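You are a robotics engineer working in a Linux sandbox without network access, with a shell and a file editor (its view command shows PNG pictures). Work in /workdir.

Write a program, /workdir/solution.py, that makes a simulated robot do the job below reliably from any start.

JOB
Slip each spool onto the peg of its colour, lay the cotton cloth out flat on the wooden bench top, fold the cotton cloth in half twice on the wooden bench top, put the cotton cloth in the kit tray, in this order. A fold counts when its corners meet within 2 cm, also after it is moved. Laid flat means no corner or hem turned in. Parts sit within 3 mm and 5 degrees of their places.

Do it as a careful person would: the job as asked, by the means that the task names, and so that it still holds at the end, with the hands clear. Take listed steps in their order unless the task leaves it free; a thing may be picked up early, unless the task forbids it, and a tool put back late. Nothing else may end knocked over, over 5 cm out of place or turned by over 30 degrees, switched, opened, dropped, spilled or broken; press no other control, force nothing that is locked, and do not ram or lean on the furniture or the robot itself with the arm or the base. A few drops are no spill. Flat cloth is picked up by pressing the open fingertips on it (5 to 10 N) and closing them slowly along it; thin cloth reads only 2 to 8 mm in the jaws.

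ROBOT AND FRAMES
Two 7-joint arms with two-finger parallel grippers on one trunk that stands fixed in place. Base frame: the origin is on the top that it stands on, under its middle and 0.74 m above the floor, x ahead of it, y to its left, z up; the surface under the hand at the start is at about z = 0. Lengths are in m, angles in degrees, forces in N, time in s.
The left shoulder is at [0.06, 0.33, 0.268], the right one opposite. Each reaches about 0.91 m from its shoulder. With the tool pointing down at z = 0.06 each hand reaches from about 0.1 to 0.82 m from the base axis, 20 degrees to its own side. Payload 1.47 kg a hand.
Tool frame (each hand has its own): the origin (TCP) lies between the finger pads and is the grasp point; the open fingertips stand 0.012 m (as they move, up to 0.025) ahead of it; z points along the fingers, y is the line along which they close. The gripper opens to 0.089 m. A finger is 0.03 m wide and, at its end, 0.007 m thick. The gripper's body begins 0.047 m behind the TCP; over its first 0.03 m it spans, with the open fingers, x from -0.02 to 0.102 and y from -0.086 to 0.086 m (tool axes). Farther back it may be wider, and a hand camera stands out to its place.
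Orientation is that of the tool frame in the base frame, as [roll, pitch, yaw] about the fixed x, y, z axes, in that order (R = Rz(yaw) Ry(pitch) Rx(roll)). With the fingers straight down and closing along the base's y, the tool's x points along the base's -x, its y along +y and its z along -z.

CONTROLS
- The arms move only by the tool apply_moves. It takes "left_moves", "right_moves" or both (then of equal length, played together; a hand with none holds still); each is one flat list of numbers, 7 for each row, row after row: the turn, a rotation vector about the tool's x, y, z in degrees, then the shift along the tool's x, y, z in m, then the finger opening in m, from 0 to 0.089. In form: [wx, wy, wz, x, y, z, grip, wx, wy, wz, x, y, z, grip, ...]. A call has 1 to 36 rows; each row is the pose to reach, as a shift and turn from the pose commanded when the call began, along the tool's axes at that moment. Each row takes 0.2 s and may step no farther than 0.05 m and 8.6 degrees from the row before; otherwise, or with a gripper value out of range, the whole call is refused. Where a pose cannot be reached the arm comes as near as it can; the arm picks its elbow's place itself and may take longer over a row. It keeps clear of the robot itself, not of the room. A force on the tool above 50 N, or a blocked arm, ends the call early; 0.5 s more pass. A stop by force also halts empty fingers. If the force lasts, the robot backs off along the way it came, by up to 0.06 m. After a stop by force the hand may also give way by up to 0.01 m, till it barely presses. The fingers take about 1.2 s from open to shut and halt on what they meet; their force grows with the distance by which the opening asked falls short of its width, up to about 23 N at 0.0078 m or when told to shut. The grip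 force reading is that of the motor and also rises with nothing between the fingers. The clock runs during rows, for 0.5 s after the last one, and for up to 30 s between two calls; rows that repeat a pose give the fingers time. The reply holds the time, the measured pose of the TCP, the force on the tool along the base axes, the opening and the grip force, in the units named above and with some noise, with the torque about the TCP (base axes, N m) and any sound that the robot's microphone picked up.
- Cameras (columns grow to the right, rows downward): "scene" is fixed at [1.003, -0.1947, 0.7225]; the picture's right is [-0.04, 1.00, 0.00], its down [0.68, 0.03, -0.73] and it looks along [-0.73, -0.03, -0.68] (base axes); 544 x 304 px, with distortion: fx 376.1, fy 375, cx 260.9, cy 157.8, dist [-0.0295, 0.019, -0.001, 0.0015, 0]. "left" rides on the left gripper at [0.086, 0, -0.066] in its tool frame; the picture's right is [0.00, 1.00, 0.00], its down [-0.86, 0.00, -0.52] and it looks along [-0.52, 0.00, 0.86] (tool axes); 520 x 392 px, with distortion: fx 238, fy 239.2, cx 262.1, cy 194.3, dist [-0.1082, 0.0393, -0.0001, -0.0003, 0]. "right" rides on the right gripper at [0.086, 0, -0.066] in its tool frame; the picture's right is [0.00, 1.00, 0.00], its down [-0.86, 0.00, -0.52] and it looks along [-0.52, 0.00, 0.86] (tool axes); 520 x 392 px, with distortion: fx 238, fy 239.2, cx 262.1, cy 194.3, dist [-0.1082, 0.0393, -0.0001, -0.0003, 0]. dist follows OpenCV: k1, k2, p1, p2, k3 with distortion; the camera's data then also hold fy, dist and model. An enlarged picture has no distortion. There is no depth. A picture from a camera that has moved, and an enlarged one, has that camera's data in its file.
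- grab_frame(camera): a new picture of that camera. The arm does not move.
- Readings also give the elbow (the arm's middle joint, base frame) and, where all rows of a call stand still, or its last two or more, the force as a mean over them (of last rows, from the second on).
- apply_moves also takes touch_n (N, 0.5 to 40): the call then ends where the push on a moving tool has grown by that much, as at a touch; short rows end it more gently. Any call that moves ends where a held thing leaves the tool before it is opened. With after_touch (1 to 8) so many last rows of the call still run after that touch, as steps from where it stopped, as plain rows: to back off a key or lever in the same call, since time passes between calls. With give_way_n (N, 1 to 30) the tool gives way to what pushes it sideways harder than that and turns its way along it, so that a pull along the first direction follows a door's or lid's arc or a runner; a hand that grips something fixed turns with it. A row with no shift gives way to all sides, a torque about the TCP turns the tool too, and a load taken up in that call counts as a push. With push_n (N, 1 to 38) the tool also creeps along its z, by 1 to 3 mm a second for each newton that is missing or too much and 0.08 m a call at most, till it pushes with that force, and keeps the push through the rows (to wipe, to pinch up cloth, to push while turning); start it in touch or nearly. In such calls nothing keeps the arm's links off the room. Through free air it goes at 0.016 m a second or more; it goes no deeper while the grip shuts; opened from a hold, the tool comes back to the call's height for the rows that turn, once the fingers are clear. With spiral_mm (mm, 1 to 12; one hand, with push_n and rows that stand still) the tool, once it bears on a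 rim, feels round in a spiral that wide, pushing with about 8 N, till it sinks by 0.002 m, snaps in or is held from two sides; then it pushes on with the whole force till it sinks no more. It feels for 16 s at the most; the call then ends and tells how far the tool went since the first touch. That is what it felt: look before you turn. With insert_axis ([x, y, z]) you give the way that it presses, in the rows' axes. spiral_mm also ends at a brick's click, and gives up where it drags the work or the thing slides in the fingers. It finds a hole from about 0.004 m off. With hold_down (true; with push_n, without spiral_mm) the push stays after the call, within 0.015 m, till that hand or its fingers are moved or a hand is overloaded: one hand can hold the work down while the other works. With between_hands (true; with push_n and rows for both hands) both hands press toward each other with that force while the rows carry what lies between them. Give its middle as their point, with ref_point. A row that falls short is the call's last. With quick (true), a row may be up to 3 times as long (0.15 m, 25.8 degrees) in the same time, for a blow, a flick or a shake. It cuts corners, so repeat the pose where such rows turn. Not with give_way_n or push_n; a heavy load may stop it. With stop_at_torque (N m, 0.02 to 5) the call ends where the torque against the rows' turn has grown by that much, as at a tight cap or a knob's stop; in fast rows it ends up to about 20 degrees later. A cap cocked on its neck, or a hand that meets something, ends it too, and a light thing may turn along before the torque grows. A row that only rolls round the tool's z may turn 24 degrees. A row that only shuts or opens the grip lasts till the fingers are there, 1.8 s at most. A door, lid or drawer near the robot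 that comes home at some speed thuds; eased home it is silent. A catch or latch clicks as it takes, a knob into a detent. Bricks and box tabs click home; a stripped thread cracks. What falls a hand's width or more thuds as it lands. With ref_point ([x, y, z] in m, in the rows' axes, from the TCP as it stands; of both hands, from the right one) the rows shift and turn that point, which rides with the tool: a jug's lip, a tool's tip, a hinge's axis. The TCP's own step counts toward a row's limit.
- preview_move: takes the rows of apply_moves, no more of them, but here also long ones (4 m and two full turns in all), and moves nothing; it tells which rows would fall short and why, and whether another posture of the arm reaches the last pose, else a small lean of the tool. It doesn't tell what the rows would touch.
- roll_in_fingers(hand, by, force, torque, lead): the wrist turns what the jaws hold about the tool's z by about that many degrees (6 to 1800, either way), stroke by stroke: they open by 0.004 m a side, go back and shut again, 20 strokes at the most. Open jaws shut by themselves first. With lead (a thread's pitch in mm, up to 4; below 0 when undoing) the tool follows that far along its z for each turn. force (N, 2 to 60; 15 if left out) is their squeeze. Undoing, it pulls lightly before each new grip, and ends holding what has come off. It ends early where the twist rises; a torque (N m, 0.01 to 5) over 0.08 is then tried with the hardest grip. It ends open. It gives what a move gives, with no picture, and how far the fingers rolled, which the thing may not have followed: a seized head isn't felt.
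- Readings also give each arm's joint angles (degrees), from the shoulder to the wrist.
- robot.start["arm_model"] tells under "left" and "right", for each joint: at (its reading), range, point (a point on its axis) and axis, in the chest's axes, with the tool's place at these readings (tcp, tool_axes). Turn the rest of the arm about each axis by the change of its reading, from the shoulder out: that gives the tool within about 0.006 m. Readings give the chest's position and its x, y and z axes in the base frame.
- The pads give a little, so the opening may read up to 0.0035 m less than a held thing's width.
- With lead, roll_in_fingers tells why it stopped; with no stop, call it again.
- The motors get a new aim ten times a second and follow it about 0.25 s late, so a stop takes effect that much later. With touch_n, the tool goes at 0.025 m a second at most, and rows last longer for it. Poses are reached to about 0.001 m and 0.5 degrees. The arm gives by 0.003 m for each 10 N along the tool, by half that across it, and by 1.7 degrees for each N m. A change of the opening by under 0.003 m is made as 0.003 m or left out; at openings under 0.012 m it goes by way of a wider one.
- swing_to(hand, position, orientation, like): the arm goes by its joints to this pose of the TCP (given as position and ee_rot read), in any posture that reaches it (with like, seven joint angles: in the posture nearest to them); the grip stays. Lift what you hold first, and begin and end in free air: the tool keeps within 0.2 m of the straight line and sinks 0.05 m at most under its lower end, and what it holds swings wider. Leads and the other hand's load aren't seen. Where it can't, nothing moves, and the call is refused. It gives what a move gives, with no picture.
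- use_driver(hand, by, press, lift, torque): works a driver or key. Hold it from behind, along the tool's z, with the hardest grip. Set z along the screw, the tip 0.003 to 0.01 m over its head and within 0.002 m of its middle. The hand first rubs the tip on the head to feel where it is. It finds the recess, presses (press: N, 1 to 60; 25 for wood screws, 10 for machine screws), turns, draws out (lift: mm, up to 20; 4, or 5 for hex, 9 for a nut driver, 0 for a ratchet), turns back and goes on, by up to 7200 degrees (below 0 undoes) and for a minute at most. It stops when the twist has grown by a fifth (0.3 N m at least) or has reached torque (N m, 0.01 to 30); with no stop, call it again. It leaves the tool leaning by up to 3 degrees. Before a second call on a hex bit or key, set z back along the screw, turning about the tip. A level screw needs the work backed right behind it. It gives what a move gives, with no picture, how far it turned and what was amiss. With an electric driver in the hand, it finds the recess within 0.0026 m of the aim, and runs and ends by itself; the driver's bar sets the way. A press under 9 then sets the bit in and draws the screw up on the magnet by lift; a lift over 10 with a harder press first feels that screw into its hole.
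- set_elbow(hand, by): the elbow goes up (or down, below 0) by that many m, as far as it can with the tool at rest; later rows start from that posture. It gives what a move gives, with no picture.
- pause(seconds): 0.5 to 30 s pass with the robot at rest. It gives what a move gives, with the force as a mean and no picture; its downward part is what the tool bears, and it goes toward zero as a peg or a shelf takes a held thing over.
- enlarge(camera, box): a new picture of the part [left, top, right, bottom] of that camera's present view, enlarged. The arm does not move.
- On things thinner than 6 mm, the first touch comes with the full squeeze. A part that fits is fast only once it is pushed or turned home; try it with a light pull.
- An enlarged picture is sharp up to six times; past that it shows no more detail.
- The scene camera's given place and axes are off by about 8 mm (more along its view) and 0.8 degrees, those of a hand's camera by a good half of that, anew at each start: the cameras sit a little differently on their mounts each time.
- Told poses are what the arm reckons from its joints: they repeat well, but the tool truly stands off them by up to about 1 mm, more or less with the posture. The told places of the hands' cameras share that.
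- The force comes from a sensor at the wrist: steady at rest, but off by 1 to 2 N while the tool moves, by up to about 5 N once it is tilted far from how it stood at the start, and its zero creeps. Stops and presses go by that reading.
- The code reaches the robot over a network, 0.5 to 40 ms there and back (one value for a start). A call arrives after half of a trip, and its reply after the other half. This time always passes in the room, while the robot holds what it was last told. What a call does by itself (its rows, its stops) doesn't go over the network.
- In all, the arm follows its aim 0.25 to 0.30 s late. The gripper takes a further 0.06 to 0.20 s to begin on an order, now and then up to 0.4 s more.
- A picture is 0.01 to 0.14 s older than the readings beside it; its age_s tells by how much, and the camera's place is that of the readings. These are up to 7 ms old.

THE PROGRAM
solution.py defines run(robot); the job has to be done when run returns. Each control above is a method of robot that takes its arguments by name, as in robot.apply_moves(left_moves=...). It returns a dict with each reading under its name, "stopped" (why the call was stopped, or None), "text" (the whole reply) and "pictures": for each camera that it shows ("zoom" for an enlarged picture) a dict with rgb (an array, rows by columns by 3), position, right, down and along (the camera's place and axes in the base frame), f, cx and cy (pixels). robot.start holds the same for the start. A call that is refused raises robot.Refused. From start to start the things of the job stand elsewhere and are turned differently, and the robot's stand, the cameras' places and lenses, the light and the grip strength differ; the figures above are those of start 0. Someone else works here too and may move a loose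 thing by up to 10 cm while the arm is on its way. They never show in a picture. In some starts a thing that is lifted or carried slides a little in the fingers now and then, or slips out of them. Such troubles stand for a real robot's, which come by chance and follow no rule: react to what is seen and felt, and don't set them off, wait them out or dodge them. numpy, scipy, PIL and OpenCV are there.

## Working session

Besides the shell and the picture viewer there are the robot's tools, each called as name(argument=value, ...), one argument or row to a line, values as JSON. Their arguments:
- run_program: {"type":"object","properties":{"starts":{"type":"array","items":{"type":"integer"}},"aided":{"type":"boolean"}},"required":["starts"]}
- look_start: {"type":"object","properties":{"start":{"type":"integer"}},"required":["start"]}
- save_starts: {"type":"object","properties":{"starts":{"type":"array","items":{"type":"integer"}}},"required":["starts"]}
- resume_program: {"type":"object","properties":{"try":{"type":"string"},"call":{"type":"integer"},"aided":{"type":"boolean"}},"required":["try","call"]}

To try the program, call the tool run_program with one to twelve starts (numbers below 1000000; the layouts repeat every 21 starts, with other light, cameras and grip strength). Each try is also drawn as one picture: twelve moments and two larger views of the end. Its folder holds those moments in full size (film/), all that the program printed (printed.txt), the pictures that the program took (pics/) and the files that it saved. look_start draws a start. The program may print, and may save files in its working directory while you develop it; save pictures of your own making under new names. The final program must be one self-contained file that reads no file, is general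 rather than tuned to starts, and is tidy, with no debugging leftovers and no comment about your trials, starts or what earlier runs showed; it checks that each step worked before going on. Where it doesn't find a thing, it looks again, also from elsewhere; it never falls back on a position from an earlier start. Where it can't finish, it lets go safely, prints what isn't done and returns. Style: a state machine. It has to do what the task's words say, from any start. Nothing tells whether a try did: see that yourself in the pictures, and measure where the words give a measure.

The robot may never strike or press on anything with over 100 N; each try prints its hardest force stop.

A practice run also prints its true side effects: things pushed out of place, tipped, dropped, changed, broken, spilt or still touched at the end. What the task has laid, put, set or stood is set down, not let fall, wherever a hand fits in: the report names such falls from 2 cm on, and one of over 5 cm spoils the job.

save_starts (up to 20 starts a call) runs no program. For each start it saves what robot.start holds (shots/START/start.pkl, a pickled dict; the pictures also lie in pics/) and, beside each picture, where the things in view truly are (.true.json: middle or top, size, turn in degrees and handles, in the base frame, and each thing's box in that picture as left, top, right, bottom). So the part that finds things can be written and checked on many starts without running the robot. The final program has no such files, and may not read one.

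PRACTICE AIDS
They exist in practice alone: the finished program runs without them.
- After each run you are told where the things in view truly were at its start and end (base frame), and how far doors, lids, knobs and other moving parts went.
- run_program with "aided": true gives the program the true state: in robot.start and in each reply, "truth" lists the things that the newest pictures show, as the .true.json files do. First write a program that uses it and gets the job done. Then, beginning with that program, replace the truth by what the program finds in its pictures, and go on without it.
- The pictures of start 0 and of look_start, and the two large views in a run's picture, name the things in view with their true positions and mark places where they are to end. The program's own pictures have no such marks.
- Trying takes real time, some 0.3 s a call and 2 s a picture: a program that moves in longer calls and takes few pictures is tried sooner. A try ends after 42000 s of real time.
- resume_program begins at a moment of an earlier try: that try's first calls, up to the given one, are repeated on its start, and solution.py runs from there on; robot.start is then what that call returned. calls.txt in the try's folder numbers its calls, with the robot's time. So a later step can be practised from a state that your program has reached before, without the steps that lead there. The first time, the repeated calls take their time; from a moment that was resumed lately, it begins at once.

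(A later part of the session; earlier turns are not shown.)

```bash
cd /workdir; wc -l src/*.py; cat src/a_arms.py
```

```text
  432 src/a_arms.py
  224 src/b_sight.py
  114 src/c_kit.py
  138 src/d_outline.py
  146 src/e_bench.py
   96 src/f_spools.py
  247 src/g_cloth.py
  247 src/h_folds.py
  119 src/i_job.py
 1763 total
"""Spools onto their pegs; cloth laid flat, folded twice and put in the kit tray."""
import collections
import contextlib
import copy
import itertools

import cv2
import numpy as np
from scipy import ndimage, optimize, spatial
from scipy.spatial.transform import Rotation

HANDS = ('left', 'right')
SIDE = {'left': 1, 'right': -1}
OTHER = {'left': 'right', 'right': 'left'}
OPEN = 0.089
DOWN = np.diag([-1.0, 1.0, -1.0])


# ---------------------------------------------------------------- small geometry

def unit(v):
    v = np.asarray(v, float)
    return v / max(np.linalg.norm(v), 1e-12)


def perp(v):
    return np.array([-v[1], v[0]])


def bearing(v):
    return float(np.degrees(np.arctan2(v[1], v[0])))


def towards(angle):
    return np.array([np.cos(np.radians(angle)), np.sin(np.radians(angle))])


def wrap(angle):
    return (angle + 180.0) % 360.0 - 180.0


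def dist(a, b):
    return float(np.linalg.norm(np.asarray(a) - np.asarray(b)))


def turn_between(a, b):
    return float(np.degrees(np.arccos(np.clip((np.trace(a.T @ b) - 1) / 2, -1, 1))))


def tool_axes(yaw, lean_x=0.0, lean_y=0.0):
    """Fingers down, the hand camera looking towards `yaw`; then the fingers lean towards x and y."""
    lean, turn = Rotation.from_rotvec([[lean_y, -lean_x, 0], [0, 0, yaw]], degrees=True).as_matrix()
    return lean @ turn @ DOWN


def finger_reach(grip):
    """How far the fingertips stand ahead of the TCP at this opening."""
    return 0.0245 - 0.0125 * np.clip((grip - 0.035) / 0.054, 0, 1) ** 1.6


def fingertips(pose):
    """From the TCP to the middle between the fingertips, at the height of their lowest edge."""
    rot = tool_axes(*pose[3:6])
    return finger_reach(pose[6]) * rot[:, 2] - [0, 0, 0.012 * abs(rot[2, 0]) + (pose[6] / 2 + 0.006) * abs(rot[2, 1])]


def at_height(way, z, **more):
    return dict(way, tip=[*way['tip'][:2], z], **more)


class Trouble(Exception):
    """A step did not go as planned; the state machine looks again and decides anew."""


# ---------------------------------------------------------------- the arms

class Arm:
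    """Kinematics of one arm, and its shape as a set of balls."""
    LINKS = [.065, .065, .07, .055, .055, .055, .065, .06, .05, .05, .05, .055, .05, .06]
    BODY = np.array([[0, 0, -.19, .048], [0, .04, -.165, .028], [0, .018, -.135, .04], [0, -.018, -.135, .04], [0, .022, -.09, .034],
                     [0, -.022, -.09, .034], [-.028, 0, -.11, .034], [.093, 0, -.073, .025], [.06, 0, -.1, .022]])
    FINGERS = np.array([[i * x, j * y, z, r] for i in (1, -1) for j in (1, -1)
                        for x, y, z, r in ((.009, .003, -.006, .009), (.008, .008, -.02, .012), (.004, .014, -.038, .016), (.001, .02, -.06, .022))])
    RADII = np.r_[LINKS, BODY[:, 3], FINGERS[:, 3]]
    HAND, PALM = slice(14, None), slice(14, 23)
    LENGTH = 0.247
    WRIST_BEND = 0, 120

    def __init__(self, hand, model, chest):
        self.hand = hand
        self.at = np.array(model['at'])
        self.low, self.high = np.array(model['range']).T
        self.low[5], self.high[5] = self.WRIST_BEND
        self.axis = np.array([unit(a) for a in model['axis']])
        self.point = np.array(model['point']) + chest
        self.tcp = np.array(model['tcp']) + chest
        self.tool = Rotation.from_matrix(np.array(model['tool_axes']).T).as_matrix()
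        self.base = self.point[0, :2]

    def forward(self, q):
        turns = Rotation.from_rotvec(self.axis * (q - self.at)[:, None], degrees=True).as_matrix()
        rot, shift, points, axes = np.eye(3), np.zeros(3), [], []
        for turn, axis, point in zip(turns, self.axis, self.point):
            points.append(rot @ point + shift)
            axes.append(rot @ axis)
            shift = shift + rot @ (point - turn @ point)
            rot = rot @ turn
        return np.array(points), np.array(axes), rot @ self.tcp + shift, rot @ self.tool

    def inverse(self, q, position, rot, steps=12, spare=4, free=1.0):
        """The joints that reach the pose with the least motion from q, or None. `free` is zero for joints that are to stay."""
        q = np.array(q, float)
        for _ in range(steps):
            points, axes, here, now = self.forward(q)
            error = np.r_[position - here, 0.3 * Rotation.from_matrix(rot @ now.T).as_rotvec()]
            if np.linalg.norm(error) < 5e-4:
                return q if np.all((q > self.low + spare) & (q < self.high - spare)) else None
            jac = np.vstack([np.cross(axes, position - points).T, 0.3 * axes.T]) * free
            step = np.degrees(jac.T @ np.linalg.solve(jac @ jac.T + 1e-5 * np.eye(6), error))
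            q += step * min(1.0, 20 / np.abs(step).max())
        return None

    def balls(self, q, grip):
        points, axes, tcp, rot = self.forward(q)
        shoulder, upper, elbow, wrist = points[0], points[2], points[3], points[4]
        bend = wrist + axes[4] * ((elbow - wrist) @ axes[4])
        top = tcp + rot[:, 2] * ((wrist - tcp) @ rot[:, 2])
        links = [shoulder * [1, 1, 0.2], shoulder * [1, 1, 0.6], shoulder,
                 0.67 * shoulder + 0.33 * upper, 0.33 * shoulder + 0.67 * upper, upper, elbow, bend,
                 0.75 * bend + 0.25 * wrist, 0.5 * (bend + wrist), 0.25 * bend + 0.75 * wrist, wrist, top,
                 elbow + 0.09 * SIDE[self.hand] * axes[3]]
        fingers = self.FINGERS[:, :3] + np.sign(self.FINGERS[:, :3]) * [0, grip / 2, 0] + [0, 0, finger_reach(grip)]
        hand = np.vstack([self.BODY[:, :3] * [1, SIDE[self.hand], 1], fingers])
        return np.vstack([links, tcp + hand @ rot.T])

    def azimuth(self, position):
        return bearing(position[:2] - self.base)

    def ease(self, pose, recline):
        """Leans the tool so that the arm is not stretched out, nor its upper part reclined by more than this."""
        pose = pose.copy()
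        for _ in range(30):
            along = tool_axes(*pose[3:6])[:, 2]
            top = pose[:3] - self.LENGTH * along - self.point[0]
            out = unit(top[:2])
            wrist = np.array([np.linalg.norm(top[:2]), top[2]]) - 0.076 * unit([-along[2], along[:2] @ out])
            span = np.linalg.norm(wrist)
            opening = np.arccos(np.clip((span ** 2 - 0.0347) / (0.5954 * span), -1, 1))
            back = np.degrees(np.arctan2(wrist[1], wrist[0]) + opening) - 79.8
            if span > 0.632:
                pose[4:6] += 2 * out
            elif back > recline or span < 0.146:
                pose[4:6] -= 2 * out
            else:
                break
        return pose


class Rig:
    """Moves the two arms through waypoints, after playing each path through on the arm model.

    A pose is [x, y, z, yaw, lean_x, lean_y, opening]. A waypoint is a dict of what changes:
    p (place), tip (place of the fingertips), z, by (shift), yaw, lean, grip; rows and step slow it down; ease lets the tool lean.
    """
    REAR_LIMIT = -0.175
    RACK_FRONT = 0.08
    ELBOW_SWAY = 0.14
    SWING_HEIGHT = 0.16
    POLE = np.array([[0.0, 0.0, z, r] for z, r in [(.04, .06), (.1, .06)] + [(z, .03) for z in np.arange(.15, .9, .04)]])

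    def __init__(self, robot):
        self.robot = robot
        self.now = robot.start
        chest = np.array(self.now['chest position'])
        self.arm = {h: Arm(h, self.now['arm_model'][h], chest) for h in HANDS}
        self.grip = {h: min(self.width(h), OPEN) for h in HANDS}
        self.front, self.right_edge = 0.75, -0.47
        self.things = self.POLE

    def call(self, control, **arguments):
        try:
            reply = getattr(self.robot, control)(**arguments)
        except self.robot.Refused as refusal:
            raise Trouble(f'{control} was refused: {refusal}')
        if 'left_position' in reply:
            self.now = reply
        return reply

    def position(self, hand):
        return np.array(self.now[hand + '_position'], float)

    def axes(self, hand):
        return Rotation.from_euler('xyz', self.now[hand + '_ee_rot'], degrees=True).as_matrix()

    def joints(self, hand):
        return np.array(self.now[hand + '_joint angles'], float)

    def width(self, hand):
        return self.now[hand + '_width']

    def empty(self, hand):
        """Whether the fingers are shut on nothing."""
        return self.grip[hand] < 0.004 and self.width(hand) < 0.001

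    def pose(self, hand):
        rot = self.axes(hand)
        lean = unit(rot[:2, 2]) * np.degrees(np.arccos(np.clip(-rot[2, 2], -1, 1)))
        upright = DOWN @ tool_axes(0, *lean).T @ rot @ DOWN
        return np.array([*self.position(hand), bearing(upright[:, 0]), *lean, self.grip[hand]])

    def state(self):
        return {h: (self.pose(h), self.joints(h)) for h in HANDS}

    def _next_pose(self, hand, pose, way, recline):
        arm, goal = self.arm[hand], pose.copy()
        aim = np.add(way.get('p', way.get('tip', goal[:3])), way.get('by', 0.0))
        aim[2] = way.get('z', aim[2])
        goal[4:6] = way.get('lean', goal[4:6])
        goal[6] = way.get('grip', goal[6])
        goal[3] += wrap(way.get('yaw', goal[3]) - goal[3])
        for _ in range(2 if way.get('ease') else 0):
            goal[:3] = aim - ('tip' in way) * fingertips(goal)
            goal = arm.ease(goal, recline)
        goal[:3] = aim - ('tip' in way) * fingertips(goal)
        return goal

    def pose_at(self, hand, way, recline=29):
        """The pose at a waypoint, whatever the pose before it."""
        return self._next_pose(hand, np.r_[self.pose(hand)[:4], 0, 0, self.grip[hand]], way, recline)

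    def gap(self, balls):
        """How far the arms are from each other, from the bench and what stands on it, from the wall and rack behind, and from swaying out."""
        radii = Arm.RADII
        gaps = [(spatial.distance.cdist(balls['left'], balls['right']) - radii[:, None] - radii).min()]
        beside = np.maximum(balls['right'][:, :2] - [self.RACK_FRONT, self.right_edge - 0.015], 0)
        gaps.append((np.linalg.norm(beside, axis=1) - radii).min())
        for own in balls.values():
            gaps.append((own[:, 0] - radii).min() - self.REAR_LIMIT)
            gaps.append((np.linalg.norm(np.maximum(own[Arm.PALM, ::2] - [self.front, 0], 0), axis=1) - radii[Arm.PALM]).min())
            gaps.append(self.ELBOW_SWAY - abs((own[5, :2] - own[2, :2]) @ perp(unit(own[11, :2] - own[2, :2]))))
            gaps.append((spatial.distance.cdist(own, self.things[:, :3]) - radii[:, None] - self.things[:, 3]).min())
            gaps.append((np.linalg.norm(own[Arm.HAND, None] - own[:3], axis=2) - radii[Arm.HAND, None] - radii[:3]).min() + 0.015)
        return min(gaps)

    def plan(self, ways, state=None, margin=1.0):
        """Rows for the hands and the state after them, or None if the path cannot be followed safely.

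        Paths are chosen with a full margin, so that small errors in the state do not bar them later.
        """
        ways = {h: [w] if isinstance(w, dict) else w for h, w in ways.items()}
        eased = any(way.get('ease') for own in ways.values() for way in own)
        for recline in (29, 21, 12) if eased else (29,):
            planned = self._play(ways, dict(state or self.state()), recline, margin)
            if planned:
                return planned
        return None

    def _play(self, ways, state, recline, margin, step=0.047, turn=7.7):
        balls = {h: self.arm[h].balls(state[h][1], state[h][0][6]) for h in HANDS}
        least = min(0.0, self.gap(balls) - 0.004) - 0.006 * (1 - margin)
        rows = {h: [] for h in ways}
        for index in range(max(map(len, ways.values()))):
            legs, count = {}, 1
            for hand, own in ways.items():
                way = own[index] if index < len(own) else {}
                pose = state[hand][0]
                change = self._next_pose(hand, pose, way, recline) - pose
                swept = 10 * turn_between(*(tool_axes(*(pose + t * change)[3:6]) for t in (0.45, 0.55)))
                count = max(count, way.get('rows', 1), int(np.ceil(swept / turn)),
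                            int(np.ceil(np.linalg.norm(change[:3]) / way.get('step', step))))
                legs[hand] = pose, change
            for k in range(1, count + 1):
                for hand, (pose, change) in legs.items():
                    row = pose + change * k / count
                    rows[hand].append(row)
                    if k % 2 == 0 or k == count:
                        q = self.arm[hand].inverse(state[hand][1], row[:3], tool_axes(*row[3:6]), spare=4 * margin)
                        if q is None:
                            return None
                        state[hand] = row, q
                        balls[hand] = self.arm[hand].balls(q, row[6])
                if (k % 2 == 0 or k == count) and self.gap(balls) < least:
                    return None
        return rows, state

    def can(self, *stages, state=None):
        """The state after these stages of waypoints, or None."""
        state = state or self.state()
        for ways in stages:
            planned = self.plan(ways, state)
            if planned is None:
                return None
            state = planned[1]
        return state

    def move(self, ways, **options):
        """Follows the waypoints, going on if a thing reported lost is still held. Returns why the motion was stopped, or None."""
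        planned = self.plan(ways) or self.plan(ways, margin=0.0)
        if planned is None:
            raise Trouble('no safe path')
        rows, alarms = {hand: np.array(own) for hand, own in planned[0].items()}, 0
        while any(map(len, rows.values())):
            stopped, done = self._send({hand: own[:36] for hand, own in rows.items()}, options), 36
            if stopped:
                alarms += 1
                if 'left the tool' not in stopped or alarms > 3 or any(map(self.empty, rows)):
                    return stopped
                done = sum(np.linalg.norm(own[:36, :3] - self.position(hand), axis=1) for hand, own in rows.items()).argmin()
            rows = {hand: own[done:] for hand, own in rows.items()}
        return None

    def _send(self, rows, options):
        moves = {}
        for hand, own in rows.items():
            rot, here, flat = self.axes(hand), self.position(hand), []
            for row in own:
                flat += [*Rotation.from_matrix(rot.T @ tool_axes(*row[3:6])).as_rotvec(degrees=True),
                         *(rot.T @ (row[:3] - here)), np.clip(row[6], 0, OPEN)]
            moves[hand + '_moves'] = [round(float(x), 5) for x in flat]
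        stopped = self.call('apply_moves', **moves, **options)['stopped']
        for hand, own in rows.items():
            self.grip[hand] = min(self.width(hand), OPEN) if stopped and own[-1][6] > 0.01 else own[-1][6]
        if not stopped and 'push_n' not in options and any(dist(self.position(hand), own[-1][:3]) > 0.015 for hand, own in rows.items()):
            return 'the arm fell short'
        return stopped

    def go(self, ways, **options):
        stopped = self.move(ways, **options)
        if stopped:
            raise Trouble(stopped)

    def posture(self, hand, pose):
        """Joints for the pose with the elbow up, or None."""
        arm = self.arm[hand]
        wrist = pose[:3] - Arm.LENGTH * tool_axes(*pose[3:6])[:, 2]
        azimuth = arm.azimuth(wrist)
        q = [-SIDE[hand] * azimuth, -15, 0, 125, 0, 65, 0]
        for share in np.linspace(1, 0, 1 + int(np.linalg.norm(pose[4:6]) / 25), endpoint=False)[::-1]:
            rot = tool_axes(azimuth + 180, *(share * pose[4:6]))
            q = arm.inverse(q, wrist + Arm.LENGTH * rot[:, 2], rot, steps=25, free=np.arange(7) != 2)
            if q is None:
                return None
        q[6] = wrap(q[6] + SIDE[hand] * (pose[3] - azimuth - 180))
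        return q if abs(q[6]) < arm.high[6] - 4 else None

    def gap_in(self, state):
        return self.gap({h: self.arm[h].balls(q, pose[6]) for h, (pose, q) in state.items()})

    def stance(self, ways, spare=0.0):
        """The state with the hands at these waypoints and the elbows up, or None if that is not safe."""
        for recline in (29, 21, 12) if any(way.get('ease') for way in ways.values()) else (29,):
            state = self.state()
            for hand, way in ways.items():
                pose = self.pose_at(hand, way, recline)
                state[hand] = pose, self.posture(hand, pose)
            if all(q is not None for _, q in state.values()) and self.gap_in(state) >= spare:
                return state
        return None

    def _swung(self, swings, state):
        """The state after these swings, given as (hand, pose, joints), or None if one of them is not safe."""
        state = dict(state)
        least = min(0.0, self.gap_in(state) - 0.004)
        for hand, pose, last in swings:
            first = state[hand][1]
            for share in np.linspace(0.1, 1, 10):
                state[hand] = pose, first + share * (last - first)
                if self.gap_in(state) < least:
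                    return None
        return state

    def swing(self, hand, pose, q):
        orientation = Rotation.from_matrix(tool_axes(*pose[3:6])).as_euler('xyz', degrees=True)
        reply = self.call('swing_to', hand=hand, position=pose[:3].tolist(), orientation=orientation.tolist(), like=q.tolist())
        if reply['stopped']:
            raise Trouble(reply['stopped'])

    def _lifts(self, hands, z):
        """Stages that take those of the hands up that are lower than z, and the state after them."""
        stages, state = [], self.state()
        for hand in hands:
            if state[hand][0][2] < z - 0.01:
                outward = 0.04 * towards(self.arm[hand].azimuth(state[hand][0]))
                for more in ({}, dict(lean=(0, 0)), dict(by=[*-outward, 0]), dict(by=[*outward, 0])):
                    stage = {hand: dict(z=z, ease=True, **more)}
                    after = self.can(stage, state=state)
                    if after:
                        stages, state = stages + [stage], after
                        break
        return stages, state

    def rise(self, hands, z):
        for stage in self._lifts(hands, z)[0]:
            self.go(stage)

    def reach(self, ways, *stages):
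        """Takes empty hands through free air to these waypoints, elbows up, if the stages can follow. Returns whether it did."""
        goal = self.stance(ways)
        if not goal or not self.can(*stages, state=goal):
            return False
        final = {h: dict(p=goal[h][0][:3], yaw=goal[h][0][3], lean=goal[h][0][4:6], grip=goal[h][0][6]) for h in ways}
        after = self.can(final)
        if not (after and all(np.abs(after[h][1] - goal[h][1]).max() < 14 for h in ways) and self.can(*stages, state=after)):
            route = self._route(final, stages)
            if route is None:
                return False
            self.rise(final, self.SWING_HEIGHT)
            for swing in route:
                self.swing(*swing)
        final = {h: way for h, way in final.items() if dist(self.position(h), way['p']) > 0.003 or abs(self.grip[h] - way['grip']) > 0.002
                 or turn_between(self.axes(h), tool_axes(way['yaw'], *way['lean'])) > 2}
        if final:
            self.go(final)
        return True

    def _route(self, final, stages):
        """Swings that end near these waypoints, if need be by way of a roomy pose in front of the arm, or None."""
        state = self._lifts(final, self.SWING_HEIGHT)[1]
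        roomy = {h: np.array([0.52, 0.33 * SIDE[h], 0.28, 180, 0, 0, self.grip[h]]) for h in final}
        for back in (0.0, 0.06, -0.06):
            near = self.stance({h: dict(way, by=[*(-back * towards(self.arm[h].azimuth(way['p']))), 0], z=max(way['p'][2], self.SWING_HEIGHT),
                                        ease=way['p'][2] < self.SWING_HEIGHT) for h, way in final.items()})
            if not near or not self.can(final, *stages, state=near):
                continue
            moving = [h for h in final if np.abs(state[h][1] - near[h][1]).max() > 3]
            moving.sort(key=lambda h: -dist(near[h][0][:2], self.arm[OTHER[h]].base))
            for count, order in itertools.product(range(len(moving) + 1), itertools.permutations(moving)):
                for detour in itertools.permutations(moving, count):
                    route = [(h, roomy[h], self.posture(h, roomy[h])) for h in detour] + [(h, *near[h]) for h in order]
                    if self._swung(route, state):
                        return route
        return None
```

```bash
cd /workdir; ls dev
```

```text
a_arms_old.txt
b_sight_old.txt
build.sh
dry.py
dryall.sh
e1.py
e10.py
e11.py
e12.py
e13.py
e14.py
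e15.py
e16.py
e17.py
e18.py
e19.py
e2.py
e20.py
e21.py
e22.py
e23.py
e24.py
e25.py
e26.py
e3.py
e4.py
e5.py
e6.py
e7.py
e8.py
e9.py
fake.py
fake_old.py
geo.py
hang.py
hang1.py
hooks.py
hooks_old.py
kin.py
kinO.py
kinS.py
kinT.py
kinU.py
kinV.py
lay.py
lays.py
lib0.py
lib12.py
m1.png
m2.png
mont.py
nospools.py
notch.py
off.py
offs.py
resume.py
search2.py
search3.py
seq.py
sheet.py
spr.py
spr2.py
stopafter.py
sum.py
t1.py
t2.py
t3.py
t4.py
t5.py
t_cal.py
tags.py
top.py
trace.py
try.py
v1.png
vis.py
why.py
why2.py
world.py
x.py
zc.py
```

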